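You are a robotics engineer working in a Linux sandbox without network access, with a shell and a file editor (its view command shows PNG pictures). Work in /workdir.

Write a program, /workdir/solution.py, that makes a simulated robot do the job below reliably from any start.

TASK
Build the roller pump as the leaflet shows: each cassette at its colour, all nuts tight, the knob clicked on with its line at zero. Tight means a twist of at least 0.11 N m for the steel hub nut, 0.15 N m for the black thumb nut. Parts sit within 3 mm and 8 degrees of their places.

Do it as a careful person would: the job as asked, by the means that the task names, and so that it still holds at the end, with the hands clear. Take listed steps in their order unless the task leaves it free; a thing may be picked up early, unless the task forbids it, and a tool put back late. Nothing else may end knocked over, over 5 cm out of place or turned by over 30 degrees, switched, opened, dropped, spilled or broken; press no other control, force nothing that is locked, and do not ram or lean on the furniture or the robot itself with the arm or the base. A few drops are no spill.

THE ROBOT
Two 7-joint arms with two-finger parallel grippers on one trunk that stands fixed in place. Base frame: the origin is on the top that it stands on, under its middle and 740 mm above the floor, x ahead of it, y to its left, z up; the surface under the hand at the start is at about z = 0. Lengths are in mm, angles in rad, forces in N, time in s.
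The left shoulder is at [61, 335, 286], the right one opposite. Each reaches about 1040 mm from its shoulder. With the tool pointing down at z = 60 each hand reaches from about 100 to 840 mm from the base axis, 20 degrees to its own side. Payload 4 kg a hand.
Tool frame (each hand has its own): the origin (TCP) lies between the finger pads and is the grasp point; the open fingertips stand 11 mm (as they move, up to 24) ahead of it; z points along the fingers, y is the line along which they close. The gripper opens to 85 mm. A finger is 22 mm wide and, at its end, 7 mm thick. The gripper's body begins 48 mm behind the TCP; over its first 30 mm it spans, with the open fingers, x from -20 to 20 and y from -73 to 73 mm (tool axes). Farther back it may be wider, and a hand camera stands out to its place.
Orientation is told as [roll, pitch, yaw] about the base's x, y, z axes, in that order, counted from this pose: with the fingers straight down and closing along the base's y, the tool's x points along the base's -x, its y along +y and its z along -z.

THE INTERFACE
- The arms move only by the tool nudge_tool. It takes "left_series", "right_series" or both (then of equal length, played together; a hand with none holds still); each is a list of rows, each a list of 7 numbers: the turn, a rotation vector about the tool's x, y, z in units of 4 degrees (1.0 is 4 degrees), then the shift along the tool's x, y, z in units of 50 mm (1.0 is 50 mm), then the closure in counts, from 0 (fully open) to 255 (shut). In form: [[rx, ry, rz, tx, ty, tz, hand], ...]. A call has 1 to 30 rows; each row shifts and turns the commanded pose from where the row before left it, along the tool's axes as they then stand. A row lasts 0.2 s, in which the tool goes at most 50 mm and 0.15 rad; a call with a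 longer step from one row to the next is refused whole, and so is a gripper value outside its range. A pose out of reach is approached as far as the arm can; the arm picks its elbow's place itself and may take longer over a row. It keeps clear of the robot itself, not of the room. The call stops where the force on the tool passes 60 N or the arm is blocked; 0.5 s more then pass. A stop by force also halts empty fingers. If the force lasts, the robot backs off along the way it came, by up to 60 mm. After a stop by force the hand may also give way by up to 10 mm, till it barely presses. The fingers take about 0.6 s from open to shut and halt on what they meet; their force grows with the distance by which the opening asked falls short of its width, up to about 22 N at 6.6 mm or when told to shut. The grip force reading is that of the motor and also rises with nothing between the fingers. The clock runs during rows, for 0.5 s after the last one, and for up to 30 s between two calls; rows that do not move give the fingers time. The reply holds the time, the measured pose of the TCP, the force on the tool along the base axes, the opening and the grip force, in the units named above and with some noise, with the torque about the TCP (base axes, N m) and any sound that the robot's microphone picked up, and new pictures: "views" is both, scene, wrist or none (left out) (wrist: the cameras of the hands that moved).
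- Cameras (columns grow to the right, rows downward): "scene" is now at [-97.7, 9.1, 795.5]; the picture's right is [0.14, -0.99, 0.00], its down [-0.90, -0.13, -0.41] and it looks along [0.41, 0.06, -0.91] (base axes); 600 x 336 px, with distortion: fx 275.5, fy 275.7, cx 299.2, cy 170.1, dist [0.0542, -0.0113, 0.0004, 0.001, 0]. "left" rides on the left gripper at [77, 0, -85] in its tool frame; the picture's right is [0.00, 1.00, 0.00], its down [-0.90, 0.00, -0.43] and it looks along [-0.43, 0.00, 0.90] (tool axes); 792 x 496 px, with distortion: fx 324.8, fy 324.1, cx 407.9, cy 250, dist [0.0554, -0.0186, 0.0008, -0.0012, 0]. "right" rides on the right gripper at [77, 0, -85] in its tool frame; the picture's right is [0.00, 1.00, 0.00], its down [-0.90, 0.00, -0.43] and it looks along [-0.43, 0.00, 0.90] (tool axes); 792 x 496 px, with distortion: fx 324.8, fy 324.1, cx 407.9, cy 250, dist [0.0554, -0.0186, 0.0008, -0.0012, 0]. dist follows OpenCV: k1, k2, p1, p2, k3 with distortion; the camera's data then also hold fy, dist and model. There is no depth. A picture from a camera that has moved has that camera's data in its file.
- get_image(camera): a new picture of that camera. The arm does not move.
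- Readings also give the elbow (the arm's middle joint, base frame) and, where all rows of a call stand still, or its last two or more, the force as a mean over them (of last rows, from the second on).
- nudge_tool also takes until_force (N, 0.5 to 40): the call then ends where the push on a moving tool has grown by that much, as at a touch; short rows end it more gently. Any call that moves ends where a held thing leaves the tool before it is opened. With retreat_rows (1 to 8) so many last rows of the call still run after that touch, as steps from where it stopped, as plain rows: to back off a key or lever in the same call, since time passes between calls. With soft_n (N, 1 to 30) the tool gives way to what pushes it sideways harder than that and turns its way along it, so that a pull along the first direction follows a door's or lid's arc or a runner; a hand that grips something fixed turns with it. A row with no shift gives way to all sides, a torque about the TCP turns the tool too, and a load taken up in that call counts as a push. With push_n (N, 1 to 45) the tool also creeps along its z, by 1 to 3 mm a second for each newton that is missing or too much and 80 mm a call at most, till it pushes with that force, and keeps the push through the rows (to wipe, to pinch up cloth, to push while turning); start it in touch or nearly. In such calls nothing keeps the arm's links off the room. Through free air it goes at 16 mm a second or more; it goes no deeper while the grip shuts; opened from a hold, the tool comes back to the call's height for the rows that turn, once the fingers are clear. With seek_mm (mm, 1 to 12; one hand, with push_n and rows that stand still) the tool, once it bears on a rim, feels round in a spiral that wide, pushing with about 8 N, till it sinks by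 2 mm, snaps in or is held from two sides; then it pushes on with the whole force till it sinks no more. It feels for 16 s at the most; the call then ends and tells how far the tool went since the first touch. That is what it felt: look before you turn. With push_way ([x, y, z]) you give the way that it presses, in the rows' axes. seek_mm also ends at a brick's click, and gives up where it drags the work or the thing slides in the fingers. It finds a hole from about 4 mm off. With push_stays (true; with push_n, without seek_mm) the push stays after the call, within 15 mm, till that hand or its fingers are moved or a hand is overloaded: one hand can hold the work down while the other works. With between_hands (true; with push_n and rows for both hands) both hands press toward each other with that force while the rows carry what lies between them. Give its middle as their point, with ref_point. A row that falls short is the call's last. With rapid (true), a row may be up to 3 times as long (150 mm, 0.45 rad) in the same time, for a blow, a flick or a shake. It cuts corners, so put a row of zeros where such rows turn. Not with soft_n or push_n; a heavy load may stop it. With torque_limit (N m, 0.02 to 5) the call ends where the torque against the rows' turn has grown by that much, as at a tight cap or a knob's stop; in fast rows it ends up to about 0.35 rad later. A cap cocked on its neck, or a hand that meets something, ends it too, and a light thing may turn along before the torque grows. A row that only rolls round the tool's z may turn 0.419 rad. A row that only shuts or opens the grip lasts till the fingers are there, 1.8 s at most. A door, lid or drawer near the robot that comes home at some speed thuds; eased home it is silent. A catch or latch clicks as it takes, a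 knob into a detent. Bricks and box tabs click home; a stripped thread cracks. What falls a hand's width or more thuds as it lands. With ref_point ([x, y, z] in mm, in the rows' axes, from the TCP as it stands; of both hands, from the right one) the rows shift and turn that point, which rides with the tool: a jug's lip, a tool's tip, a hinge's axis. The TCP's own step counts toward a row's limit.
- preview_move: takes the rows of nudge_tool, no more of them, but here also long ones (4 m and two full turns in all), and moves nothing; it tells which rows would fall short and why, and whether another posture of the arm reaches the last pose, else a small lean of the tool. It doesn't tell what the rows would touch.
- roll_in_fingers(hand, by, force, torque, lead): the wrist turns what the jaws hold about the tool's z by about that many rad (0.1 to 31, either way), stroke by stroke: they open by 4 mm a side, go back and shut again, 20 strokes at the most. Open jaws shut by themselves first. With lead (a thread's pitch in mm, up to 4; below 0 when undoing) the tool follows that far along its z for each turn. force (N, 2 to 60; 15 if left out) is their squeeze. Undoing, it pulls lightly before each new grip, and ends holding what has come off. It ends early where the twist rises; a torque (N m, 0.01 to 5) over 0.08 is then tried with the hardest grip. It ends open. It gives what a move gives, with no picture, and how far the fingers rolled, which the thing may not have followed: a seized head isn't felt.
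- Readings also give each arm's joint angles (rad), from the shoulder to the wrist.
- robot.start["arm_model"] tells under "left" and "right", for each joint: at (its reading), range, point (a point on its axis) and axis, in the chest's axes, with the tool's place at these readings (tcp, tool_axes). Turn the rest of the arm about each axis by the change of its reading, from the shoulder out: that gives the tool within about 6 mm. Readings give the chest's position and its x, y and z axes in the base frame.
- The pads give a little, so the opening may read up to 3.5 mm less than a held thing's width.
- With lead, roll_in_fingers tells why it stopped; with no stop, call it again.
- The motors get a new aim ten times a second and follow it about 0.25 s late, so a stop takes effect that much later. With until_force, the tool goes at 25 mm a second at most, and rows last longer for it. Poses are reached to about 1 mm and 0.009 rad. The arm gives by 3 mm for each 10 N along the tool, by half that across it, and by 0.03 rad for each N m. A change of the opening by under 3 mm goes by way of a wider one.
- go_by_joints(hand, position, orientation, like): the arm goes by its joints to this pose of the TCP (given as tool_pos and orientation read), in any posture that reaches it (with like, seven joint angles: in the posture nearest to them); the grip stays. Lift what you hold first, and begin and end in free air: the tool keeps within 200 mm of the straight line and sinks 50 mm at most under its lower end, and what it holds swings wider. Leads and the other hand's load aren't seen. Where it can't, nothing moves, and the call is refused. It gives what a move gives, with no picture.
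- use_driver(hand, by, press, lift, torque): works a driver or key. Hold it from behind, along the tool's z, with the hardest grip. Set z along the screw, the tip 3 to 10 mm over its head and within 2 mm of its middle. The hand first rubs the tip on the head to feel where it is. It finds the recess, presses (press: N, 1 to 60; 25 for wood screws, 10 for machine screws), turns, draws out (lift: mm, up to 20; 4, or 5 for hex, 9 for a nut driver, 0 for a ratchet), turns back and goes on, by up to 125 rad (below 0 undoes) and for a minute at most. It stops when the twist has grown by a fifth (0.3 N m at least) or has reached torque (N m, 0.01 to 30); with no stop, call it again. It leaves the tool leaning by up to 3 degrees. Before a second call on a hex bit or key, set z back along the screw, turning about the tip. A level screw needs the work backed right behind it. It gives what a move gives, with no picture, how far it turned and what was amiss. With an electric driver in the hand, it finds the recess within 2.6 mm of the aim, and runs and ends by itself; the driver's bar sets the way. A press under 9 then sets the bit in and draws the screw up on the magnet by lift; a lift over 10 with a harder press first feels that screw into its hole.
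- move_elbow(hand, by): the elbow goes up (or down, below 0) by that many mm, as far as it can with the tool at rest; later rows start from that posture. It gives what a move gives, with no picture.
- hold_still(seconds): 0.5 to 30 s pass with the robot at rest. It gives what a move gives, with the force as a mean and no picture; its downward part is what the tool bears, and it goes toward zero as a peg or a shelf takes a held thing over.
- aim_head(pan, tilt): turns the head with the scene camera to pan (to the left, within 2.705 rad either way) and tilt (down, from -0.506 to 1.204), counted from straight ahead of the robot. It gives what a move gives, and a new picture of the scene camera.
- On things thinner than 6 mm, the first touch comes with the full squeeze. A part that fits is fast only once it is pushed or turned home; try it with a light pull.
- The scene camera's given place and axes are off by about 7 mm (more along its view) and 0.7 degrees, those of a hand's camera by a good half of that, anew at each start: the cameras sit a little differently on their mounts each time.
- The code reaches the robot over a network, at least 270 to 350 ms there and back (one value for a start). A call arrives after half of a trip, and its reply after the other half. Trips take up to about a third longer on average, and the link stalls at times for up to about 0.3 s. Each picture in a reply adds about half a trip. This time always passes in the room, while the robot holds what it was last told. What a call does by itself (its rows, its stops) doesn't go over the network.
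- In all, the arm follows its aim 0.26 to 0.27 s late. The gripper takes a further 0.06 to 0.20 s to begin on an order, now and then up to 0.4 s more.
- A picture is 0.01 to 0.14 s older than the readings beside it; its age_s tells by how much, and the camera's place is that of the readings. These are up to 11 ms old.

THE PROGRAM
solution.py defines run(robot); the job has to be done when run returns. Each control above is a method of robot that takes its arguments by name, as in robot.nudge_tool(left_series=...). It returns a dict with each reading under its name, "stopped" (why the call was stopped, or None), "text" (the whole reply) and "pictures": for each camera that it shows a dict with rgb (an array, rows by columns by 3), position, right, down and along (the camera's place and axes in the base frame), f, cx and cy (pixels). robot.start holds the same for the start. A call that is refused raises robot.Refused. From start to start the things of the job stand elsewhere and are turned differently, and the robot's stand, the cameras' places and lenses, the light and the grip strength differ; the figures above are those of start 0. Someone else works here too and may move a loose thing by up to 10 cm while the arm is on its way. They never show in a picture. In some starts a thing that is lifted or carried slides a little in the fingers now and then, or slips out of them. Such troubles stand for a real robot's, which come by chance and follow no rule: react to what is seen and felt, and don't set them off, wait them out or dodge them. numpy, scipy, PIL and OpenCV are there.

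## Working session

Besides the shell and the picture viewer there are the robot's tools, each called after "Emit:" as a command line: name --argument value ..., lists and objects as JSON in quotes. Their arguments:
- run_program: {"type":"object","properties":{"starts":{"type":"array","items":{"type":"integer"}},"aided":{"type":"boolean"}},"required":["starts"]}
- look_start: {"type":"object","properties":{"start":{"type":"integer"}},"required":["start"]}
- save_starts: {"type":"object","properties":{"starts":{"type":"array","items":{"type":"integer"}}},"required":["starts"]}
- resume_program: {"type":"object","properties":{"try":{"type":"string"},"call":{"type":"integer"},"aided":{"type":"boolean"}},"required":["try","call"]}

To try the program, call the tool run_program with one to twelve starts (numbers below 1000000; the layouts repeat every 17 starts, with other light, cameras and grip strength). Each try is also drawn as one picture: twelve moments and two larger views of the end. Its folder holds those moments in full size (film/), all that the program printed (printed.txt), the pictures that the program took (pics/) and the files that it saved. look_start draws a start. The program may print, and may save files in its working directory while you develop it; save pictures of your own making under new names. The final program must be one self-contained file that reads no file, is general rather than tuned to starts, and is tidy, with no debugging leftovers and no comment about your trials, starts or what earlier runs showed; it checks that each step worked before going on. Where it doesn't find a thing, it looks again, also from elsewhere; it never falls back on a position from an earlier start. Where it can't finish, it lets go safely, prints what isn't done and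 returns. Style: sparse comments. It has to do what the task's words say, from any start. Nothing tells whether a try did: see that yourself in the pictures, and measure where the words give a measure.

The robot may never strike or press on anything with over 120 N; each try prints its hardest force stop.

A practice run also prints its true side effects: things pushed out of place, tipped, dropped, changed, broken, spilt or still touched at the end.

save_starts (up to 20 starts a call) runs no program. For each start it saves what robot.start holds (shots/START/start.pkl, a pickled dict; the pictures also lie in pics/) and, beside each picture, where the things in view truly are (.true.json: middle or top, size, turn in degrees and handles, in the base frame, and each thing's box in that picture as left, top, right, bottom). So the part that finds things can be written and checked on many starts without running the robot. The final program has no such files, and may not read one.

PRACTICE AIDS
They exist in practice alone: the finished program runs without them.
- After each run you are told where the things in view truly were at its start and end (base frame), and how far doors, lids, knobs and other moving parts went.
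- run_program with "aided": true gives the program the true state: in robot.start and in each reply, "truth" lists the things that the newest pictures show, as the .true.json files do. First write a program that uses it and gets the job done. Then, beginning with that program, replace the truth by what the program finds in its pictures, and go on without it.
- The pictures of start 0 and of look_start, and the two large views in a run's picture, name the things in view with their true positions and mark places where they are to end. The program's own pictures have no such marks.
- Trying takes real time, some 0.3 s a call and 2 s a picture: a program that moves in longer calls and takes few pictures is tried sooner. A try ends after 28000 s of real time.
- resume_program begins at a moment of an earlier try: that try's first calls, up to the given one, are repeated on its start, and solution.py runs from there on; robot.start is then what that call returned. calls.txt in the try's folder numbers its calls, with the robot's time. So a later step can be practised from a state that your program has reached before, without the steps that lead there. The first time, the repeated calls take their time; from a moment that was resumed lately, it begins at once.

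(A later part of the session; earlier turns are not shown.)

```bash
cd /workdir/dev; cat p6_job.py
```

```text
# ---------------------------------------------------------------- the job

# Places to look from, for the left and the right hand: azimuth, radius and twist.
LOOKOUTS = ([(-10, 420, 30), (-55, 320, 180), (0, 320, 180)],
            [(-10, 400, 30), (-45, 320, 180), (10, 320, 180), (55, 320, 180)])
MORE_LOOKOUTS = ([(-40, 330, 100), (-40, 330, 260), (-72, 320, 130), (20, 320, 200)],
                 [(40, 330, 260), (40, 330, 100), (72, 320, 230), (-30, 330, 260), (-80, 320, 180)])
# Turns at which to try a plate that bears on the pins.
TWISTS = np.outer(0.04 * np.arange(1, 7), [1, -1]).ravel()
TRIES = 8


class Job:
    def __init__(self, robot):
        self.robot = robot
        self.arms = [Arm(robot, 'left'), Arm(robot, 'right')]
        self.bench = Bench(self.arms)
        self.last_arm = self.arms[0]
        self.begun, self.inspected = None, []
        self.search_due = self.drive_lost = self.leaflet_in_doubt = False

    def build(self):
        self.persist(self.survey)
        checkpoint(self, 'surveyed')  #D
        for step in self.bench.steps:
            while not all(seat.filled for seat in step):
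                self.persist(self.mount, step)
                checkpoint(self, 'seat %d' % (sum(s.filled for s in self.bench.seats) - 1))  #D

    def persist(self, action, *arguments):
        for attempt in range(TRIES):
            self.leaflet_in_doubt = attempt in (2, 5)
            try:
                return action(*arguments)
            except (Trouble, self.robot.Refused) as trouble:
                print(f'Trying again: {trouble}')
                report(self)  #D
                self.search_due = True
                self.get_clear(self.last_arm)
        raise Stuck('too many tries')

    def get_clear(self, arm):
        """Lifts a hand clear of the work, with its load if it still has it."""
        arm.play(arm.still(2))
        if arm.width < 5:
            arm.load = None
        if not arm.load:
            arm.jaws(arm.width + RELEASE)
        if arm.pose.pos[2] < 190:
            points = self.bench.obstacles(arm)
            ways = [arm.pose.raised] if arm.load else [arm.pose.raised, arm.pose.backed]
            out = max(ways, key=lambda way: min(clearance(way(by), arm.width, points) for by in (20, 40, 60)))(60)
            arm.play(arm.rows(arm.track([out, out.lifted(150)], 20)))

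    def withdraw(self):
        """Sets down what a hand still holds, and takes both hands out of the way."""
        for arm in self.last_arm, self.bench.other(self.last_arm):
            for action in (self.set_down, self.lower_and_open, self.park):
                try:
                    if arm.load or action == self.park:
                        action(arm)
                except (Trouble, self.robot.Refused) as trouble:
                    print(f'While letting go: {trouble}')
                    self.get_clear(arm)

    def lower_and_open(self, arm):
        arm.feel(arm.pose.raised(-arm.pose.pos[2]), 4, step=10)
        self.release(arm)
        self.get_clear(arm)

    # Moving and looking

    def travel(self, arm, goal):
        self.last_arm = arm
        way, risk = self.bench.route(arm, goal)
        if risk > 0.5: dbg('risk', risk, arm.joints)  #D
        if risk >= 2:
            raise Trouble(f'no free way for the {arm.name} hand')
        arm.move(*way, step=35 if arm.load else 45)

    def park(self, arm):
        if not arm.parked:
            if not arm.load:
                arm.aim_jaws(85)
            self.travel(arm, arm.haven)
            self.limber(arm)

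    def limber(self, arm):
        """Takes an arm out of a wound or swung posture."""
        if arm.wound and not arm.load:
            self.travel(arm, arm.haven)
            if arm.wound:
                arm.unwind()
                dbg('unwound', arm.joints, arm.pose.pos)  #D
        if arm.linkage.swing(arm.joints) > Linkage.SLIGHT_SWING:
            arm.lift_elbow()

    def go(self, arm, goal):
        self.park(self.bench.other(arm))
        if arm.flipped:
            self.limber(arm)
        self.travel(arm, goal)

    def lookouts(self, table):
        return [(arm, arm.at(azimuth, radius, 315, twist))
                for arm, rows in zip(self.arms, table) for azimuth, radius, twist in rows if not arm.load]

    def look_from(self, places):
        for arm, pose in places:
            try:
                arm.aim_jaws(85)
                self.go(arm, pose)
            except Trouble as trouble:
                print(f'No look from there: {trouble}')
                self.get_clear(self.last_arm)
                continue
            yield arm.look()

    def look_at(self, part, count):
        return list(islice(self.look_from(islice(self.bench.viewpoints(part, self.last_arm), count + 2)), count))

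    def survey(self):
        bench = self.bench
        for arm in self.arms:
            if arm.pose.pos[2] < 315:
                arm.move(arm.pose.lifted(325))
            self.limber(arm)
        views = list(self.look_from(self.lookouts(LOOKOUTS)))
        more = self.look_from(self.lookouts(MORE_LOOKOUTS))
        while True:
            bench.leaflet, bench.drive = None, find_drive(views)
            bench.table = find_table(views, bench.screens())
            if bench.drive:
                bench.place_leaflet(views)
            if bench.leaflet:
                break
            views.append(next(more, None))
            if not views[-1]:
                raise Trouble('the drive or the leaflet is not in sight')
        bench.walls = walls(bench.table)
        views += self.calibrate(views)
        bench.place_leaflet(views)
        bench.take_stock(views)
        while bench.missing() and (view := next(more, None)):
            dbg('still missing', [kind.name for kind in bench.missing()])  #D
            views.append(view)
            bench.take_stock(views)

    def calibrate(self, far):
        """Finds the drive's pose and the cameras' errors on their mounts from near views of its marks; gives these."""
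        bench, near = self.bench, []
        middle = Pose(bench.drive.out([-2, 0, 0]), attitude(0))
        for arm, twist in product(self.arms[::-1], np.radians([250, 160, 70])):
            axes = attitude(arm.azimuth(middle) - twist)
            self.go(arm, Pose(middle.pos - axes @ [-40, 0, 92], axes))
            near.append(arm.look())

        def pose_in(x, view):
            error = x[3:9] if view.camera is self.arms[0].camera else x[9:]
            return (view.tool * camera_mount(error)).inverse() * bench.drive * Pose.level(x[0], x[1], 0, x[2])

        # Only far views tell a camera's roll from the drive's turn.
        x = np.zeros(15)
        for views, roll, reaches in ((near, 0.002, [24, 16, 14, 8, 4, 2, 2]), (near + far, 0.01, [9, 6, 4, 3, 2, 2])):
            x, share = fit_outline(views, lambda eye: MARK_OUTLINE, pose_in, np.zeros(15),
                                   [5, 5, 0.03, *[6, 6, 6, 0.01, 0.01, roll] * 2], reaches, x)
            dbg('calibrated', x, share)  #D
            if share < 0.65:
                raise Trouble('the drive does not show where it was')
        for arm, error in zip(self.arms, x[3:].reshape(2, 6)):
            arm.camera.mount = camera_mount(error)
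        bench.drive = bench.drive * Pose.level(x[0], x[1], 0, x[2])
        return near

    def find_drive_again(self):
        for view in self.look_from(self.lookouts(LOOKOUTS) + self.lookouts(MORE_LOOKOUTS)):
            rough = find_drive([view])
            if rough:
                pose, share = fit_level([view], lambda eye: MARK_OUTLINE, rough)
                if share > 0.45:
                    self.bench.drive, self.drive_lost = pose, False
                    return
        raise Trouble('the drive is not in sight')

    def inspect(self, guess):
        """Looks from two sides at a place where a part may lie, and takes note of how it does."""
        bench, kind = self.bench, guess.kind.upright
        views, screens = self.look_at(guess, 2), bench.screens()
        if not views:
            return
        floor = guess.points[:, 2].min()
        spot = np.array([*guess.pose.pos[:2], floor * (floor > DECK / 2)])
        self.inspected.append(spot)
        rivals = [k for k in LOOK_ALIKES if bench.open_seats(k)] if kind in LOOK_ALIKES else [kind]
        fits = [identify(views, rival, spot, screens, 5 + kind.face_radius / 2) for rival in rivals]
        worth = [edges * colour ** 0.25 * (1.2 if part.kind.upright is kind else 1) for part, edges, colour in fits]
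        part, edges, colour = fits[np.argmax(worth)]
        there = edges > 0.3 and colour > 0.03
        if part.kind in KINDS:
            part.pose, sharp, colour = locate(views, part.kind, part.pose, screens, 2)
            there = sharp > 0.85 * part.kind.sure and colour > 0.1
            dbg('  upright', sharp, colour)  #D
        dbg('inspected', kind.name, part.kind.name, part.kind.upright.lies.index(part.kind), part.pose.pos, np.degrees(part.pose.yaw), edges, colour, there)  #D
        if there and bench.vacant(part.pose.pos):
            bench.add(part)

    def suspects(self):
        """Where missing parts seem to lie, seen from round the hand, from over the drive and from all round."""
        bench, arm, views = self.bench, self.last_arm, []
        below = Pose([*arm.pose.pos[:2], 250], attitude(0))
        near = [Pose(below.pos, attitude(arm.azimuth(below) - twist)) * Pose([20, 0, 0])
                for twist in np.radians([180, 270, 90])]
        near = [(arm, pose) for pose in near
                if arm.spare_reach(pose) > 0 and clearance(pose, 85, bench.obstacles(arm)) > 20]
        wide = sorted(self.lookouts(LOOKOUTS), key=lambda place: place[0] is not arm)
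        rounds = [near, wide, self.lookouts(MORE_LOOKOUTS)]
        rounds.insert(1 if norm((below.pos - bench.drive.pos)[:2]) < 160 else 2, None)
        for places in rounds:
            if places is None:
                over = self.look_at(Part(ROTOR, bench.drive.raised(POST_TOP)), 2)
                yield from (part for match, part in bench.suspects(over, on_drive=True)[:3] if match > 0.25)
                continue
            for view in self.look_from(places):
                views.append(view)
                yield from (part for match, part in bench.suspects(views)[:2] if match > 0.3)
        yield from (part for _, part in bench.suspects(views)[:4])

    def find_missing(self, patience):
        """Inspects the likely places, but none that has had that many looks already."""
        self.search_due, earlier = False, len(self.inspected)
        for part in self.suspects():
            looks = [norm((part.pose.pos - spot)[:2]) < 8 for spot in self.inspected]
            if part.kind.upright in self.bench.missing() and sum(looks) < patience and not any(looks[earlier:]):
                dbg('suspect', part.kind.name, part.pose.pos)  #D
                self.inspect(part)
                if not self.bench.missing():
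                    break

    # Taking and setting down

    def sight(self, arm, part, close):
        """Corrects the pose of a loose part by a new picture."""
        view, screens, kind = arm.look(), self.bench.screens(), part.kind
        if self.bench.blind(arm, part, view.tool) > 0.5:
            return
        if close:
            pose, share = fit_level([view], kind.outline, part.pose, screens)
            there = share > (0.5 if kind in KINDS else 0.3)
            dbg('close', pose.pos - part.pose.pos, np.degrees(pose.yaw - part.pose.yaw), share)  #D
        else:
            pose, edges, colour = locate([view], kind, part.pose, screens, 6)
            there = edges > 0.85 * kind.sure and (colour > 0.05 or kind not in KINDS)
            dbg('sight', pose.pos - part.pose.pos, np.degrees(pose.yaw - part.pose.yaw), edges, colour)  #D
        if not there:
            self.bench.loose.remove(part)
            raise Trouble(f'the {kind.name} is not where it was')
        change, part.pose = part.pose.inverse() * pose, pose
        if norm(change.pos) > 5 or abs(change.yaw) > 0.2:
            raise Trouble(f'the {kind.name} does not lie as it seemed to')

    def pick(self, grasp):
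        arm, part, name = grasp.arm, grasp.part, grasp.part.kind.name
        dbg('pick', name, part.kind.upright.lies.index(part.kind), part.pose.pos, arm.name, grasp.worth, grasp.width, np.degrees(yaw_and_lean(grasp.goal.axes)[1]), np.degrees(arm.twist(grasp.goal)))  #D
        self.bench.failed.append(grasp.goal)  # until the part is in the hand
        arm.aim_jaws(grasp.width + SPREAD)
        self.go(arm, grasp.goal.backed(HOVER))
        self.sight(arm, part, close=False)
        nearest = grasp.tool.into(part.kind.body)[:, 2].min()
        arm.move(grasp.goal.backed(tip_reach(grasp.width) - nearest + 9))
        self.sight(arm, part, close=True)
        if arm.feel(grasp.goal, 6, step=5):
            raise Trouble(f'the fingers met something at the {name}')
        arm.settle(grasp.goal, 0.8, 2)
        arm.jaws(0)
        self.bench.loose.remove(part)
        view = arm.look()
        dbg('shut', arm.width, arm.pose.into(grasp.goal.pos), arm.force)  #D
        if abs(arm.width - grasp.width) > 3.5:
            arm.jaws(grasp.width + SPREAD)
            raise Trouble(f'the {name} was not gripped')
        self.bench.failed.pop()
        arm.load = Load(part, view)
        lifted = arm.pose.raised(12 if arm.pose.axes[2, 2] < -0.6 else 50)
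        arm.move(lifted, lifted.backed(HOVER - 12), step=25)

    def set_down(self, arm, place=None):
        """Puts the load at a place, or at the nearest free one, and takes note of how it lies then."""
        load = arm.load
        if not place:
            held = Grasp(0, arm, Part(load.kind, arm.pose * load.pose), load.width, load.pose.inverse())
            places = chain(self.bench.handy_places(held), islice(self.bench.free_places(held), 0, 60, 3))
            place = next((place for place in places if self.bench.can_carry(held, place)), None)
            if not place:
                raise Trouble(f'no free place for the {load.kind.name}')
        self.go(arm, (place * load.pose.inverse()).raised(90))
        arm.move((place * load.pose.inverse()).raised(25))
        sure = load.kind in KINDS and load.follow(arm.look()) != 'unclear'
        goal = place * load.pose.inverse()
        arm.move(goal.raised(10))
        arm.feel(goal.raised(-6), 3, step=2)
        dbg('set down', place.pos, arm.pose.pos - goal.pos, arm.force)  #D
        part = Part(load.kind, Pose.level(*(arm.pose * load.pose).out(load.kind.middle)[:2], 0, place.yaw))
        part.pose = part.pose * Pose(-load.kind.middle * [1, 1, 0])
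        sure = sure and abs(arm.pose.pos[2] - goal.pos[2]) < 3
        self.bench.used.append((load.kind, place.pos[:2]))
        arm.jaws(load.width + SPREAD)
        arm.load = None
        arm.move(arm.pose.backed(45), arm.pose.backed(45).raised(60), step=25)
        if sure:
            self.bench.add(part)
        else:
            self.search_due = True
            self.inspect(part)

    def bring_out(self, part):
        """Turns a tipped part over, or takes an awkward one to where it is handier; tells whether it could."""
        bench = self.bench
        for grasp in chain(bench.rightings(part)[:16], islice(bench.movings(part), 20)):
            places = (islice(bench.free_places(grasp), 0, 45, 3) if grasp.landing
                      else islice(bench.handy_places(grasp), 3))
            for place in places:
                if bench.can_carry(grasp, place):
                    self.pick(grasp)
                    self.set_down(grasp.arm, place)
                    return True
        return False

    def slide_out(self, part):
        """Draws a part that no hand can grip along the table; tells whether it could."""
        for arm, tool, shift in islice(self.bench.slidings(part), 20):
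            if self.bench.route(arm, tool.backed(HOVER))[1] < 1:
                dbg('slide', part.kind.name, arm.name, tool.pos, shift)  #D
                arm.aim_jaws(0)
                self.go(arm, tool.backed(HOVER))
                arm.move(tool.raised(10), step=25)
                self.bench.loose.remove(part)
                if arm.feel(tool.raised(-12), 3, step=2):
                    arm.play(arm.rows(arm.track([Pose(arm.pose.pos + shift, arm.pose.axes)], 5)), push_n=5)
                dbg('slid', arm.pose.pos - tool.pos, arm.force)  #D
                arm.move(arm.pose.backed(HOVER), step=25)
                self.search_due = True
                self.inspect(Part(part.kind, Pose(part.pose.pos + shift, part.pose.axes)))
                return True
        return False

    def parts_for(self, kinds):
        bench = self.bench
        for patience in (2, 4, 0):
            parts = [part for part in bench.loose if part.kind.upright in kinds]
            if parts and not (self.search_due and bench.missing()):
                return parts
            if patience:
                self.find_missing(patience)
        raise Stuck(f'no {kinds[0].name} is to be found')

    def fetch(self, step):
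        """Takes a part for one of a step's open seats; gives the hand and the seat."""
        bench, kinds = self.bench, [seat.kind for seat in step if not seat.filled]
        for _ in range(TRIES):
            parts = self.parts_for(kinds)
            self.limber(self.last_arm)
            upright = [part for part in parts if part.kind in kinds]
            for grasp in best_first(grasp for part in upright for grasp in bench.mountings(part)[:3]):
                seat = bench.open_seats(grasp.part.kind)[0]
                if bench.can_carry(grasp, bench.seating(grasp.arm, seat, grasp.width, grasp.tool)[1]):
                    self.pick(grasp)
                    return grasp.arm, seat
            if not any(chain(map(self.bring_out, parts + bench.beside(parts[0])), map(self.slide_out, parts))):
                break
        raise Trouble(f'no hand can take the {kinds[0].name}')

    # Fitting

    def find_seats(self, view):
        """Corrects the poses of the drive and its rotor by a picture."""
        bench = self.bench
        pose, share = fit_level([view], lambda eye: MARK_OUTLINE, bench.drive, bench.mounted_screens(), 1.5)
        dbg('drive', (bench.drive.inverse() * pose).pos, np.degrees(pose.yaw), share)  #D
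        if share < 0.3:
            self.drive_lost = True
            raise Trouble('the drive is not where it was')
        bench.drive = pose
        rotor, rollers, plate = bench.steps[:3]
        if rotor[0].filled and not plate[0].filled:
            place = bench.place_of(rotor[0])
            turned, share = fit_outline([view], lambda eye: filled_rotor_outline(eye, [s.filled for s in rollers]),
                                        lambda x, v: v.eye.inverse() * place * Pose.level(x[0], x[1], 0, x[2]),
                                        np.zeros(3), [0.7, 0.7, 0.05], (4, 3, 2, 1.5))
            dbg('rotor', turned[:2], np.degrees(bench.rotor_turn + turned[2]), share)  #D
            if share > 0.4:
                bench.rotor_turn += turned[2]

    def seat_pose(self, arm, seat, width, tool):
        """The pose that a part held so is to have on its seat."""
        room, place = self.bench.seating(arm, seat, width, tool)
        if room < -1.5:
            raise Trouble(f'the {seat.kind.name} cannot be fitted as it is held')
        return place

    def line_up(self, arm, seat, place):
        """Brings the load to rest just over its post; gives the tool's pose with the load seated."""
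        for _ in range(4):
            goal = place * arm.load.pose.inverse()
            arm.move(goal.raised(seat.entry + 12))
            arm.move(goal.raised(seat.entry + 3))
            arm.settle(goal.raised(seat.entry + 3))
            if arm.load.follow(arm.look()) == 'steady':
                return goal
            arm.move(arm.pose.raised(10))
        raise Trouble(f'the {seat.kind.name} does not sit steadily in the fingers')

    def push_home(self, arm, goal):
        """Lowers the load over its post; tells whether it came down on its seat."""
        def height():
            return arm.pose.pos[2] - goal.pos[2]

        if not arm.feel(goal.raised(3), 6, step=3):
            arm.feel(goal.raised(-4), 4, step=1)
        dbg('felt', arm.pose.pos - goal.pos, arm.force)  #D
        if height() > 1.5:
            arm.play(arm.still(8), push_n=9)
            dbg('pushed {}', arm.pose.pos - goal.pos, arm.force)  #D
        for angle in TWISTS:
            if arm.load.kind is PLATE and 1.5 < height() < 6:
                arm.move(Pose(goal.pos + 8 * UP, about_z(angle) @ goal.axes))
                arm.play(arm.still(8), push_n=7)
                dbg('twisted', angle, arm.pose.pos - goal.pos, arm.force)  #D
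        if height() > 1.5:
            arm.play(arm.still(2), push_n=9, seek_mm=3)
            dbg('pushed {seek}', arm.pose.pos - goal.pos, arm.force)  #D
        return -3.5 < height() < 1.5 and norm((arm.pose.pos - goal.pos)[:2]) < 3

    def start_thread(self, arm, seat, goal):
        """Sets a nut on its post and gives it a quarter turn under a light push."""
        if not arm.feel(goal.raised(seat.entry - 5), 4, step=1.5):
            return False
        dbg('felt', arm.pose.pos - goal.pos, arm.force)  #D
        post, start, arm.load = self.bench.place_of(seat), arm.pose, None
        turning = [post * Pose.level(0, 0, 0, -0.14 * k) * post.inverse() * start for k in range(1, 13)]
        arm.play(arm.rows(turning), push_n=4)
        dbg('started', arm.pose.pos - goal.pos, arm.force)  #D
        return True

    def release(self, arm):
        arm.jaws(arm.width + RELEASE + 2 * (arm.width > 18))
        arm.load = None

    def put_on(self, arm, seat):
        load, arm.heard = arm.load, ''
        above = max(seat.entry, POST_TOP - seat.pose.pos[2]) + 28
        self.go(arm, (self.seat_pose(arm, seat, load.width, load.pose.inverse()) * load.pose.inverse()).raised(above))
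        self.begun = arm, seat
        for _ in range(3):
            view = arm.look()
            if load.follow(view) == 'unclear':
                raise Trouble(f'the {seat.kind.name} does not show well in the fingers')
            self.find_seats(view)
            goal = self.line_up(arm, seat, self.seat_pose(arm, seat, load.width, load.pose.inverse()))
            if self.start_thread(arm, seat, goal) if seat.torque else self.push_home(arm, goal):
                self.release(arm)
                return
            arm.move(arm.pose.lifted(goal.pos[2] + above), step=15)
        raise Trouble(f'the {seat.kind.name} does not go on')

    def tighten(self, arm, seat, rise):
        """Turns a nut that stands this high over its seat until the twist rises."""
        post = self.bench.place_of(seat).raised(rise)
        arm.settle(Pose(post.pos, about_z(yaw_and_lean(arm.pose.axes)[0])) * seat.kind.grips[0].tool(0), 0.6, 3)
        for _ in range(4):
            arm.note(self.robot.roll_in_fingers(hand=arm.name, by=2 * TAU, force=15, torque=seat.torque, lead=1.0))
            arm.aim_jaws(arm.width)
            dbg('rolled', arm.pose.pos - post.pos, arm.force, arm.width)  #D
            if 'torque asked for' in (arm.reply['stopped'] or ''):
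                return
            if arm.reply['stopped']:
                break
        raise Trouble(f'the {seat.kind.name} does not get tight')

    def click_on(self, arm, seat):
        """Presses on the knob with shut fingers unless it has been heard to catch."""
        top = self.bench.place_of(seat).pos + (KNOB.height + tip_reach(0)) * UP
        for force in (8, 14, 20, None):
            if arm.heard.rfind('snap') > arm.heard.rfind('pop'):
                return
            if not force:
                raise Trouble('the knob does not click')
            arm.jaws(0)
            arm.move(Pose(top + 10 * UP, attitude(yaw_and_lean(arm.pose.axes)[0])))
            arm.feel(arm.pose.raised(-20), force, step=1)
            dbg('pressed', arm.pose.pos - top, arm.force, arm.heard)  #D
            arm.move(arm.pose.raised(80))

    def on_post(self, views, seat, strictness):
        """The pose in which the views show a part on a seat's post, or None; its height shows only in several."""
        place = self.bench.place_of(seat)
        rises, within = ((0, 3.5, 7), 2.5) if len(views) > 1 else ((0,), 1.5)
        found = [locate(views, seat.kind, place.raised(rise), [], 1.5) for rise in rises]
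        dbg('on post', *[((place.inverse() * p).pos, round(np.degrees((place.inverse() * p).yaw), 1), round(e, 2)) for p, e, _ in found])  #D
        pose, edges, _ = max(found, key=lambda fit: fit[1] - 0.04 * norm((fit[0].pos - place.pos) * [1, 1, 0.1]))
        return pose if edges > strictness * seat.kind.sure and norm((pose.pos - place.pos)[:2]) < within else None

    def sits_well(self, seat, pose):
        miss = pose and self.bench.place_of(seat).inverse() * pose
        return pose and miss.pos[2] < 3 and abs(wrap(miss.yaw, seat.kind.period or TAU)) < 0.12

    def take_up_again(self):
        """After a mishap at a seat: the hand and the seat if the missing part is on a post, and how high."""
        bench, (arm, begun) = self.bench, self.begun
        if begun.kind in bench.missing():
            views = self.look_at(Part(begun.kind, bench.place_of(begun)), 2)
            for seat in bench.open_seats(begun.kind):
                pose = views and self.on_post(views, seat, 0.85)
                if pose and (seat.torque or self.sits_well(seat, pose)):
                    return arm, seat, pose.pos[2] - bench.place_of(seat).pos[2]
                if pose:
                    bench.add(Part(seat.kind, pose))
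                    break
        self.begun = None
        return None

    def mount(self, step):
        """Fills one of a step's open seats."""
        bench = self.bench
        if self.leaflet_in_doubt:
            bench.place_leaflet(list(self.look_from(self.lookouts(LOOKOUTS))))
        for arm in self.arms:
            if arm.load:
                self.set_down(arm)
        if self.drive_lost:
            self.find_drive_again()
        again = self.begun and self.take_up_again()
        if again:
            arm, seat, rise = again
            grip = seat.kind.grips[0]
            tool = grip.tool(grip.turns[0])
            goal = self.seat_pose(arm, seat, grip.width, tool).raised(rise) * tool
            arm.aim_jaws(grip.width + SPREAD)
            self.go(arm, goal.raised(90))
            if seat.torque and arm.feel(goal, 6, step=10):
                raise Trouble(f'the fingers met something at the {seat.kind.name}')
        else:
            arm, seat = self.fetch(step)
            self.put_on(arm, seat)
            rise = seat.entry - 0.5
        if seat.torque:
            self.tighten(arm, seat, rise)
        if seat.torque or not again:
            arm.move(arm.pose.raised(90))
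        if seat.kind is KNOB:
            self.click_on(arm, seat)
        views = [arm.look()]
        if not self.sits_well(seat, self.on_post(views, seat, 0.6)):
            views += self.look_at(Part(seat.kind, bench.place_of(seat)), 2)
            if not self.sits_well(seat, self.on_post(views, seat, 0.6)):
                raise Trouble(f'the {seat.kind.name} does not sit well')
        seat.filled, self.begun = True, None


def run(robot):
    job = Job(robot)
    try:
        job.build()
    except (Stuck, robot.Refused) as reason:
        print(f'Cannot go on: {reason}')
    finally:
        job.withdraw()
    undone = [seat.kind.name for seat in job.bench.seats if not seat.filled]
    print(f"Not fitted, or not tight: {', '.join(undone)}" if undone else 'The pump is built.')
```

```bash
cd /workdir/dev; cat p2_parts.py | sed -n 195,336p; cat dev_tail.py; cat dev_truth.py | head -60; ls ../runs/032_start533 ../runs/032_start533/pics | head -80
```

```text
        """How well a tint fits the part, in the light or in some thing's shade."""
        lit, shaded = (likeness(tint + [shade, 0, 0], self.colour, self.spread) for shade in (0, 0.4))
        return np.maximum(lit, 0.5 * shaded)


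class Lie(Shape):
    """A part that has tipped over about y; rightings are the turns back after which it comes to rest better."""
    sure = 0.22

    def __init__(self, kind, tilt, spin, rightings):
        axes = turn([0, np.radians(tilt), 0]) @ about_z(np.radians(spin))
        middle = axes @ kind.middle
        inner = Pose([-middle[0], -middle[1], -(kind.body @ axes[2]).min()], axes)

        def solid(eye):
            edges = kind.solid(inner.into(eye))
            return np.hstack([inner.out(edges[:, :3]), edges[:, 3:6] @ axes.T, edges[:, 6:9] @ axes.T, edges[:, 9:]])

        super().__init__(kind, solid, solid, inner.out(kind.body), TAU)
        self.name, self.face, self.rightings = kind.name, inner.out(kind.face), np.radians(rightings)
        self.width, low, high = kind.waist
        self.waist = inner.out(steps(low, high, 1)[:, None] * UP)
        x, _, z = self.waist.mean(0)
        self.grips = [Grip(self.width, max(1.5, z - 9), ACROSS if spin == 90 else ENDS, x)]
        for turned in AROUND[2:12:2]:
            width = np.ptp(self.body @ about_z(turned)[:, 1])
            self.grips += [Grip(width, max(1.5, self.height / 2 - 9), (turned, turned + np.pi))] * bool(width < 68)
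        self.grips = [grip for grip in self.grips if self.spares(grip.tool(grip.turns[0]), grip.width)]
        if tilt == 180 and kind.solid is not cassette_solid:
            self.period, self.yaws = kind.period % TAU, AROUND

    def spares(self, tool, width):
        """Whether the hand can close at this pose with only its pads on the part."""
        return all(clearance(tool.backed(back), width + 6, self.body) > 0.5 for back in (0, 15, 30))

    @cached_property
    def righting_grasps(self):
        """Ways to take it and put it down turned, as (worth, the tool in its frame, the turn)."""
        ways, pads = [], [0, 0, tip_reach(self.width) - 12]
        spots = list(product(np.arange(1.5, self.height, 3), self.waist[:, 0].mean() + np.arange(-20, 21, 2)))
        for turned, lean in product(ENDS, np.radians(range(-72, 73, 9))):
            tools = [Grip(self.width, tips, x=x).tool(turned, lean) for tips, x in spots]
            held = [(np.abs(tool.into(self.waist) - pads) < 11.5)[:, ::2].all(1) for tool in tools]
            options = [(min(12, pad.sum()) - 0.2 * abs(tool.into(self.waist[pad])[:, 0].mean()) - 2 * rank, tool, by)
                       for tool, pad in zip(tools, held) if pad.sum() > min(4, len(pad) - 2)
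                       for rank, by in enumerate(self.rightings)]
            for worth, tool, by in sorted(options, key=lambda option: -option[0]):
                if (all(clearance(pose, self.width, NOTHING) > 10 for pose in (self.landing(by) * tool, tool))
                        and self.spares(tool, self.width)):
                    ways.append((worth, tool, by))
                    break
        return ways


NUT_SOLID = turned_solid([(0, 0, 7, 0, 5), (0, 0, 12.1, 5, 14)], bores(3.3, 0, 14))
NUT_BODY = np.vstack([column(0, 0, 7, 0, 5), column(0, 0, 12.3, 5, 14)])
NUT_LIES = [(42, 0, (42, 32)), (90, 0, (90, 80, 70)), (180, 0, (90, 84, 78))]
CASSETTE_BODY = np.vstack([block((-28.5, 12), (-26, 26), (0, 36)), block((-39, -28), (26, 46), (14, 22)),
                           block((-39, -28), (-46, -26), (14, 22))])
HUB_NUT, THUMB_NUT = (Kind(name, nut_outline, NUT_SOLID, NUT_BODY, 0, [Grip(24, 3)], (24, 5, 14), NUT_LIES)
                      for name in ('hub nut', 'thumb nut'))
BLUE, ORANGE = (Kind(colour + ' cassette', cassette_outline, cassette_solid, CASSETTE_BODY, TAU,
                     [Grip(52, 14, ENDS, -3), Grip(32, 23, ACROSS, -4)], (52, 0, 36),
                     [(90, 0, (90, 80, 70)), (180, 0, (90, 80, 70))]) for colour in ('blue', 'orange'))
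ROTOR = Kind('rotor', rotor_outline,
             turned_solid([(0, 0, 28, 0, 8), (0, 0, 7.5, 8, 27.5), *((x, y, 2.42, 8, 31) for x, y in PINS)],
                          bores(4.3, 27.5), rectangle(0, 0, 0, 4.3, 4.3, gap=0.7)),
             np.vstack([column(0, 0, 28, 0, 8), column(0, 0, 7.5, 8, 27.5),
                        *(column(x, y, 2.5, 8, 32) for x, y in PINS)]),
             TAU / 4, [Grip(56, 1.5, np.radians([a + d for a in (45, 135, 225, 315) for d in (-15, 0, 15)]))],
             (56, 0, 8), [(101, 0, (101, 85, 70)), (115, 45, (100, 85, 70)), (180, 0, (100, 85, 70))])
ROLLER = Kind('roller', roller_outline, turned_solid([(0, 0, 7.4, 0, 18)], bores(3.2, 0, 18)),
              column(0, 0, 7.4, 0, 18), 0, [Grip(14.7, 5)], (14.7, 0, 18), [(90, 0, (90, 80, 70))])
PLATE = Kind('plate', plate_outline,
             turned_solid([(0, 0, 28, 0, 4), (0, 0, 11, 4, 14)], bores(4.3, 0, 14), bores(2.9, 0, 4, places=PINS)),
             np.vstack([column(0, 0, 28, 0, 4), column(0, 0, 11, 4, 14)]),
             TAU / 4, [Grip(22, 6.8)], (56, 0, 4), [(180, 0, (116, 110, 105))])
KNOB = Kind('knob', knob_outline, turned_solid([(0, 0, 12.9, 0, 17.5)], bores(3.5, 0)), column(0, 0, 13, 0, 18),
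            TAU, [Grip(26, 4)], (26, 0, 17), [(90, 0, (90, 77, 65)), (180, 0, (90, 80, 70))])
GUARD = Kind('guard', guard_outline, guard_outline, block((-68, 68), (-25, 25), (0, 6)), np.pi,
             [Grip(50, -2, ENDS), *(Grip(50, 1.3, ENDS, x) for x in (0, -20, 20, -40, 40, -55, 55))],
             (50, 0, 6), [], rest=13)
KINDS = [BLUE, ORANGE, PLATE, GUARD, ROTOR, KNOB, THUMB_NUT, ROLLER, HUB_NUT]
LOOK_ALIKES = [THUMB_NUT, ROLLER, HUB_NUT]

DRIVE_BODY = np.vstack([block((-92, 58), (-80, 80), (-DECK, 0), 8), column(0, 0, 4, 0, POST_TOP),
                        column(0, STUD_Y, 3, 0, POST_TOP), column(0, -STUD_Y, 3, 0, POST_TOP),
                        column(*KNOB_AT, 3, 0, 14)])
REST_BODY = np.vstack([block((-42, 42), (-22, 22), (0, 3)),
                       *(block((x, x + 9), (-22, 22), (0, 13)) for x in (-42, 33))])
TRUNK_BODY = np.vstack([column(0, 0, 52, 0, 45, 10), block((-100, 82), (-26, 26), (85, 124), 10),
                        block((-80, 15), (-24, 24), (45, 700), 16)])


def leaflet_body():
    """A board that leans back on a base plate and a prop; the origin is the middle of its foot."""
    body = np.vstack([block((-2, 12), (-214, 214), (0, 268), 10), block((12, 192), (-136, 136), (0, 268), 14),
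                      block((0, 192), (-212, 212), (3, 3), 7)])
    body[:, 0] += (1 - body[:, 0] / 192) * body[:, 2] * SLOPE[0] / SLOPE[2]
    return body


def walls(table):
    """Where walls may stand: behind the table, and a little way from its ends."""
    (near, right), (far, left) = table + [[0, -50], [0, 50]]
    sides = [((far, far), (right, left)), ((near, far), (right, right)), ((near, far), (left, left))]
    return np.vstack([block(xs, ys, (0, 800), 25) for xs, ys in sides])


LEAFLET_BODY = leaflet_body()
LEAFLET_OUTLINE = np.vstack([line((2, 200, 1), (2, -200, 1), gap=4), *(
    edge_rows([0, s * 210.5, 0] + np.outer(steps(6, 160, 2), SLOPE), [0, s, 0], SLOPE, ANY) for s in (1, -1))])
UNSEEN_BODY = block((100, 700), (-600, 600), (265, 265), 30)


class Part:
    def __init__(self, kind, pose):
        self.kind, self.pose = kind, pose

    @property
    def points(self):
        return self.pose.out(self.kind.body)


class Seat:
    """Where a part goes on the drive, and how far over that it first meets its post."""

    def __init__(self, kind, x, y, z, yaw, entry, torque=None):
        self.kind, self.pose, self.entry, self.torque = kind, Pose.level(x, y, z, yaw), entry, torque
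        self.filled = False


def leaflet_steps():
    return [[Seat(ROTOR, 0, 0, 0.6, 0, POST_TOP - 0.6)],
            [Seat(ROLLER, x, y, 9.4, 0, 23.4) for x, y in PINS],
            [Seat(PLATE, 0, 0, 28.2, 0, POST_TOP - 28.2)],
            [Seat(HUB_NUT, 0, 0, 42.2, 0, POST_TOP - 42.2, torque=0.17)],
            [Seat(BLUE, 0, STUD_Y, 0, np.pi / 2, POST_TOP), Seat(ORANGE, 0, -STUD_Y, 0, -np.pi / 2, POST_TOP)],
            [Seat(GUARD, 0, 0, 36, np.pi / 2, 19)],
            [Seat(THUMB_NUT, 0, y, 42, 0, POST_TOP - 42, torque=0.22) for y in (STUD_Y, -STUD_Y)],
            [Seat(KNOB, *KNOB_AT, 1, 0, 13)]]


import pickle, time, traceback
np.set_printoptions(precision=2, suppress=True, linewidth=200)
LOG, STATE = [], dict(calls=0, t=0.0, tag='')
BY_NAME = {k.name: k for k in KINDS}
QUICK, ROLLS, TURNS = False, 4, 12.5


import builtins
DBG = open('dbg.txt', 'w')
def print(*a, **k):
    k.pop('flush', None)
    builtins.print(*a, file=DBG, flush=True, **k)
def say(*a):
    builtins.print(*a); print(*a)


def dbg(*a):
    STATE['tag'] = str(a[0])
    print('[%d %.0f]' % (STATE['calls'], STATE['t']), *(('%.2f' % x) if isinstance(x, (float, np.floating)) else x for x in a), flush=True)


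class Recorder:
    def __init__(self, robot):
        self._r, self.start, self.Refused = robot, robot.start, robot.Refused

    def __getattr__(self, name):
        def call(**kw):
            STATE['calls'] += 1
            r = getattr(self._r, name)(**kw)
            STATE['t'] = r.get('t', STATE['t'])
            odd = [l for l in r['text'].split('\n') if l and not l.startswith(('t:', 'left_', 'right_', 'chest', 'head', 'left joints', 'right joints', 'every row')) and 'picture' not in l[:30]]
            if odd: print('   <%d %s>' % (STATE['calls'], name), ' | '.join(odd)[:600], flush=True)
            keep = {k: v for k, v in r.items() if k != 'text'}
            if r.get('pictures'):
                keep['pictures'] = {h: {**p, 'rgb': cv2.imencode('.jpg', p['rgb'], [1, 97, cv2.IMWRITE_JPEG_SAMPLING_FACTOR, cv2.IMWRITE_JPEG_SAMPLING_FACTOR_444])[1]} for h, p in r['pictures'].items()}
            LOG.append((STATE['calls'], name, kw, keep))
            return r
        return call


def pk(p): return None if p is None else (p.pos, p.axes)
def up(p): return None if p is None else Pose(*p)


def snapshot(job):
    b = job.bench
    return dict(calls=STATE['calls'], cams=[(pk(a.camera.mount), a.camera.biases, a.closure) for a in job.arms], drive=pk(b.drive),
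                leaflet=pk(b.leaflet), rest=pk(b.rest), turn=b.rotor_turn, table=b.table, filled=[s.filled for s in b.seats],
                loose=[(p.kind.name, pk(p.pose)) for p in b.loose], lies=[p.kind.upright.lies.index(p.kind) for p in b.loose])


def restore(job, s):
    b = job.bench
    STATE['calls'] = s['calls']
    for a, (e, bi, c) in zip(job.arms, s['cams']):
        a.camera.mount, a.camera.biases, a.closure = up(e) if len(e) == 2 else camera_mount(e), bi, c
        a.camera.bias = turn(np.mean(bi, 0))
    b.drive, b.leaflet, b.rest, b.rotor_turn = up(s['drive']), up(s['leaflet']), up(s['rest']), s['turn']
    d = b.drive.pos
    b.table = s.get('table', np.array([[-70, d[1] - 700], [d[0] + 430, d[1] + 700]]))
    b.walls = walls(b.table)
    for seat, f in zip(b.seats, s['filled']): seat.filled = f
    b.loose = [Part(BY_NAME[n].lies[i], up(p)) for (n, p), i in zip(s['loose'], s.get('lies', [0] * 20))]


SNAPS = []


def checkpoint(job, name):
    SNAPS.append((name, snapshot(job)))
    dbg('CHECKPOINT', name)


def report(job):
    arm = job.last_arm
    dbg('  at', arm.name, arm.pose.pos, np.degrees(yaw_and_lean(arm.pose.axes)[1]), arm.width, arm.force)


def run(robot):
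    robot = Recorder(robot)
    try:
        experiment(robot)
    except Exception:
        say(traceback.format_exc()[-400:])
        print(traceback.format_exc())
    print('cpu', time.process_time())
    pickle.dump((LOG, SNAPS), open('log.pkl', 'wb'))


def resume(robot, run, name):
    import glob
    snaps = dict(pickle.load(open(glob.glob('/workdir/runs/%s*/log.pkl' % run)[0], 'rb'))[1])
    job = Job.__new__(Job)
    if 'arm_model' not in robot.start:
        robot.start = {**robot.start, 'arm_model': pickle.load(open('/workdir/shots/0/start.pkl', 'rb'))['arm_model']}
    job.__init__(robot)
    restore(job, snaps[name])
    return job


KIND_OF = {'pump rotor': ROTOR, 'pump roller': ROLLER, 'rotor plate': PLATE, 'blue hose cassette': BLUE,
           'orange hose cassette': ORANGE, 'pump guard': GUARD, 'steel hub nut': HUB_NUT,
           'black thumb nut': THUMB_NUT, 'speed knob': KNOB}


def truth_pose(t):
    n = t['name']
    P = Pose.level(*t['centre'][:2], t['foot_top_z'][0], np.radians(t['yaw']))
    if 'cassette' in n: return P * Pose([17, 0, 0])
    if n == 'speed knob': return P * Pose.level(0, 0, 0, np.pi / 2)
    if n == 'leaflet': return P * Pose.level(0, 0, 0, np.pi / 2) * Pose([-98, 0, 0])
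    if n == 'pump drive': return P * Pose.level(0, 0, 0, np.pi / 2) * Pose([17.02, 0.05, DECK])
    return P


def fill_from_truth(bench, things):
    bench.loose = []
    for t in things:
        n = t['name']
        if n in KIND_OF: bench.loose.append(Part(KIND_OF[n], truth_pose(t)))
        elif n == 'leaflet': bench.leaflet = truth_pose(t)
        elif n == 'pump drive': bench.drive = truth_pose(t)
        elif n == 'guard rest': bench.rest = truth_pose(t)

../runs/032_start533:
calls.txt
dbg.txt
film
film.png
log.pkl
pics
printed.txt
solution.py

../runs/032_start533/pics:
000_left.json
000_left.png
000_right.json
000_right.png
000_scene.json
000_scene.png
013_left.json
013_left.png
016_left.json
016_left.png
018_left.json
018_left.png
022_right.json
022_right.png
025_right.json
025_right.png
027_right.json
027_right.png
030_right.json
030_right.png
033_right.json
033_right.png
035_right.json
035_right.png
038_right.json
038_right.png
043_left.json
043_left.png
045_left.json
045_left.png
048_left.json
048_left.png
052_right.json
052_right.png
055_right.json
055_right.png
061_right.json
061_right.png
066_right.json
066_right.png
073_right.json
073_right.png
075_right.json
075_right.png
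080_right.json
080_right.png
085_right.json
085_right.png
093_left.json
093_left.png
095_left.json
095_left.png
101_left.json
101_left.png
103_left.json
103_left.png
106_left.json
106_left.png
110_right.json
110_right.png
112_right.json
112_right.png
116_right.json
116_right.png
121_right.json
121_right.png
134_right.json
134_right.png
137_right.json
```

```bash
cd /workdir/dev; sed -n 1,110p p2_parts.py | grep -n "def clearance" -A45; grep -n "def clearance" -B22 -A32 p*.py | head -120; cat build.sh; cat data.py | head -50
```

```text
p1_vision.py-108-        dx, dy = (cv2.Sobel(image, cv2.CV_32F, *order, scale=1 / 8) for order in ((1, 0), (0, 1)))
p1_vision.py-109-        xx, yy, xy = ((a * b).mean(2) for a, b in ((dx, dx), (dy, dy), (dx, dy)))
p1_vision.py-110-        return cv2.GaussianBlur(cv2.merge([xx - yy, 2 * xy]) / (xx + yy + 0.03 ** 2)[..., None], (0, 0), 0.7)
p1_vision.py-111-
p1_vision.py-112-
p1_vision.py-113-def likeness(tint, colour, spread):
p1_vision.py-114-    return np.exp(-0.5 * (((tint - colour) / spread) ** 2).sum(-1))
p1_vision.py-115-
p1_vision.py-116-
p1_vision.py-117-CORNERS = np.array([[x, y, z] for x in (-1, 1) for y in (-1, 1) for z in (-1, 1)], float)
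p1_vision.py-118-
p1_vision.py-119-
p1_vision.py-120-def gripper_boxes(width):
p1_vision.py-121-    """Middle, half size and padding, in the tool frame, of pads, links, body, wrist and what is fixed to them."""
p1_vision.py-122-    h, tip = width / 2, tip_reach(width)
p1_vision.py-123-    fingers = [[0, h + 3.5, tip - 19, 11, 3.8, 19, 0], [0, h + 9, tip - 33, 8, 6, 17, 0],
p1_vision.py-124-               [0, h + 15, tip - 48, 19, 14, 12, 1], [0, 0.4 * h + 33, tip - 73, 19, 0.1 * h + 20, 22, 1]]
p1_vision.py-125-    rest = [[0, 0, -95, 30, 42, 30, 2], [0, 0, -225, 0, 0, 85, 49], [0, 0, -WRIST, 0, 0, 0, 66],
p1_vision.py-126-            [70, 0, -100, 30, 24, 26, 5], [-38, 0, -101, 14, 17, 16, 1], [54, 0, -150, 20, 42, 10, 3]]
p1_vision.py-127-    return np.array([np.multiply(f, [1, s, 1, 1, 1, 1, 1]) for f in fingers for s in (-1, 1)] + rest)
p1_vision.py-128-
p1_vision.py-129-
p1_vision.py:130:def clearance(tool, width, points, load=0.0):
p1_vision.py-131-    """Least gap between the hand, with a load of that radius, and the points.
p1_vision.py-132-
p1_vision.py-133-    The table counts too, but its height is known so well that a smaller gap will do.
p1_vision.py-134-    """
p1_vision.py-135-    boxes = gripper_boxes(width)
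p1_vision.py-136-    if load:
p1_vision.py-137-        boxes = np.vstack([boxes, [0, 0, 20, 0.7 * load, 0.7 * load, 14, 0.3 * load]])
p1_vision.py-138-    lows = tool.out(boxes[:, :3])[:, 2] - boxes[:, 3:6] @ np.abs(tool.axes[2]) - boxes[:, 6]
p1_vision.py-139-    near = tool.into(points[points[:, 2] > lows.min() - (25 if load else 0.3)])
p1_vision.py-140-    near = near[(np.abs(near - [0, 0, -160]) < [140, 110, 250]).all(1)]
p1_vision.py-141-    gaps = np.linalg.norm(np.maximum(np.abs(near[:, None] - boxes[:, :3]) - boxes[:, 3:6], 0), axis=2) - boxes[:, 6]
p1_vision.py-142-    return min(gaps.min(initial=40.0), 12 * lows[:4].min(), 3 * lows[4:14].min())
p1_vision.py-143-
p1_vision.py-144-
p1_vision.py-145-def hidden(eye, points, boxes):
p1_vision.py-146-    """Which points lie in or behind one of the boxes, each a pose and a half size."""
p1_vision.py-147-    behind = np.zeros(len(points), bool)
p1_vision.py-148-    for pose, half in boxes:
p1_vision.py-149-        start = pose.into(eye)
p1_vision.py-150-        rays = pose.into(points) - start + 1e-9
p1_vision.py-151-        one, two = (-np.array(half) - start) / rays, (half - start) / rays
p1_vision.py-152-        enter, leave = np.minimum(one, two).max(1), np.maximum(one, two).min(1)
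p1_vision.py-153-        behind |= (enter < leave) & (leave > 0) & (enter < 1)
p1_vision.py-154-    return behind
p1_vision.py-155-
p1_vision.py-156-
p1_vision.py-157-# An outline is a table with a row for each sample of an edge: point, outward normal,
p1_vision.py-158-# tangent, and the change of colour expected along the normal (zero for any).
p1_vision.py-159-ANY = np.zeros(3)
p1_vision.py-160-LIGHTER = np.ones(3) / np.sqrt(3)
p1_vision.py-161-
p1_vision.py-162-
#!/bin/bash
# build.sh experiment.py  -> dev solution
cd /workdir/dev
cat $(ls p[0-9]_*.py) dev_truth.py dev_tail.py $1 > ../solution.py
python -m pyflakes ../solution.py 2>/dev/null; python -c "import ast;ast.parse(open('/workdir/solution.py').read())"
import pickle, glob, sys
def src(*names):
    return ''.join(open('/workdir/dev/'+n).read() for n in names)
def load(path):
    d=pickle.load(open(path+'/log.pkl','rb')); return d
def mont(ims,cols,scale,out='/tmp/a.png'):
    import cv2, numpy as np
    ims=[cv2.resize(np.ascontiguousarray(i),None,fx=scale,fy=scale,interpolation=cv2.INTER_AREA if scale<1 else cv2.INTER_CUBIC) for i in ims]
    while len(ims)%cols: ims.append(np.zeros_like(ims[0]))
    cv2.imwrite(out,np.clip(np.vstack([np.hstack(ims[i:i+cols]) for i in range(0,len(ims),cols)]),0,255).astype(np.uint8)[:,:,::-1])

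def dataset(n,G,calibrated=True):
    """views [(tag,hand,View)], truth, drive pose, start"""
    import pickle
    D=load('/workdir/runs/007_start%d'%n); C=pickle.load(open('/workdir/dev/calcache.pkl','rb'))[n]
    cams={h:G['Camera']() for h in ('left','right')}
    if calibrated:
        for h in cams: cams[h].mount=G['camera_mount'](C[h][0])
    return [(t,h,G['View'](r,h,cams[h])) for t,h,r in D[0]],D[1],G['Pose'].level(*C['left'][1],C['left'][2]),D[2]
STARTS=[1,2,4,6,7,8,9,10,12,13,14,16]
def draw(v,pts,col=(255,0,0),im=None,s=1):
    import cv2,numpy as np
    im=np.ascontiguousarray(v.rgb.astype(np.uint8)) if im is None else im
    for u in v.project(pts): cv2.circle(im,(int(round((u[0]+.5)*s-.5)),int(round((u[1]+.5)*s-.5))),1 if s==1 else 1,col,-1)
    return im

def log(run):
    import cv2
    L,S=pickle.load(open(glob.glob('/workdir/runs/%s*/log.pkl'%run)[0],'rb'))
    for n,name,kw,r in L:
        for h,p in (r.get('pictures') or {}).items():
            p['rgb']=cv2.imdecode(p['rgb'],1)
    return L,S
def pics(L): return {n:(h,r) for n,name,kw,r in L for h in (r.get('pictures') or {})}

def case_views(c,G):
    import cv2, numpy as np
    out=[]
    for h,r in c['views']:
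        e,bi,_=c['snap']['cams'][h=='right']
        cam=G['Camera'](); cam.mount=G['Pose'](*e); cam.biases=list(bi)*8; cam.bias=G['turn'](np.mean(bi,0))
        r={**r,'pictures':{h:{**r['pictures'][h],'rgb':cv2.imdecode(r['pictures'][h]['rgb'],1)}}}
        out.append(G['View'](r,h,cam))
    return out
def crop(v,pt,half_mm,size=192,im=None):
    import cv2, numpy as np
    pt=np.array(pt,float); u=v.project(pt[None])[0]; s=size/(2*half_mm*v.lens[0,0]/v.eye.into(pt)[2])
    M=np.array([[s,0,size/2-s*u[0]],[0,s,size/2-s*u[1]]])
    return cv2.warpAffine(v.rgb if im is None else im,M,(size,size),flags=cv2.INTER_CUBIC),M
```

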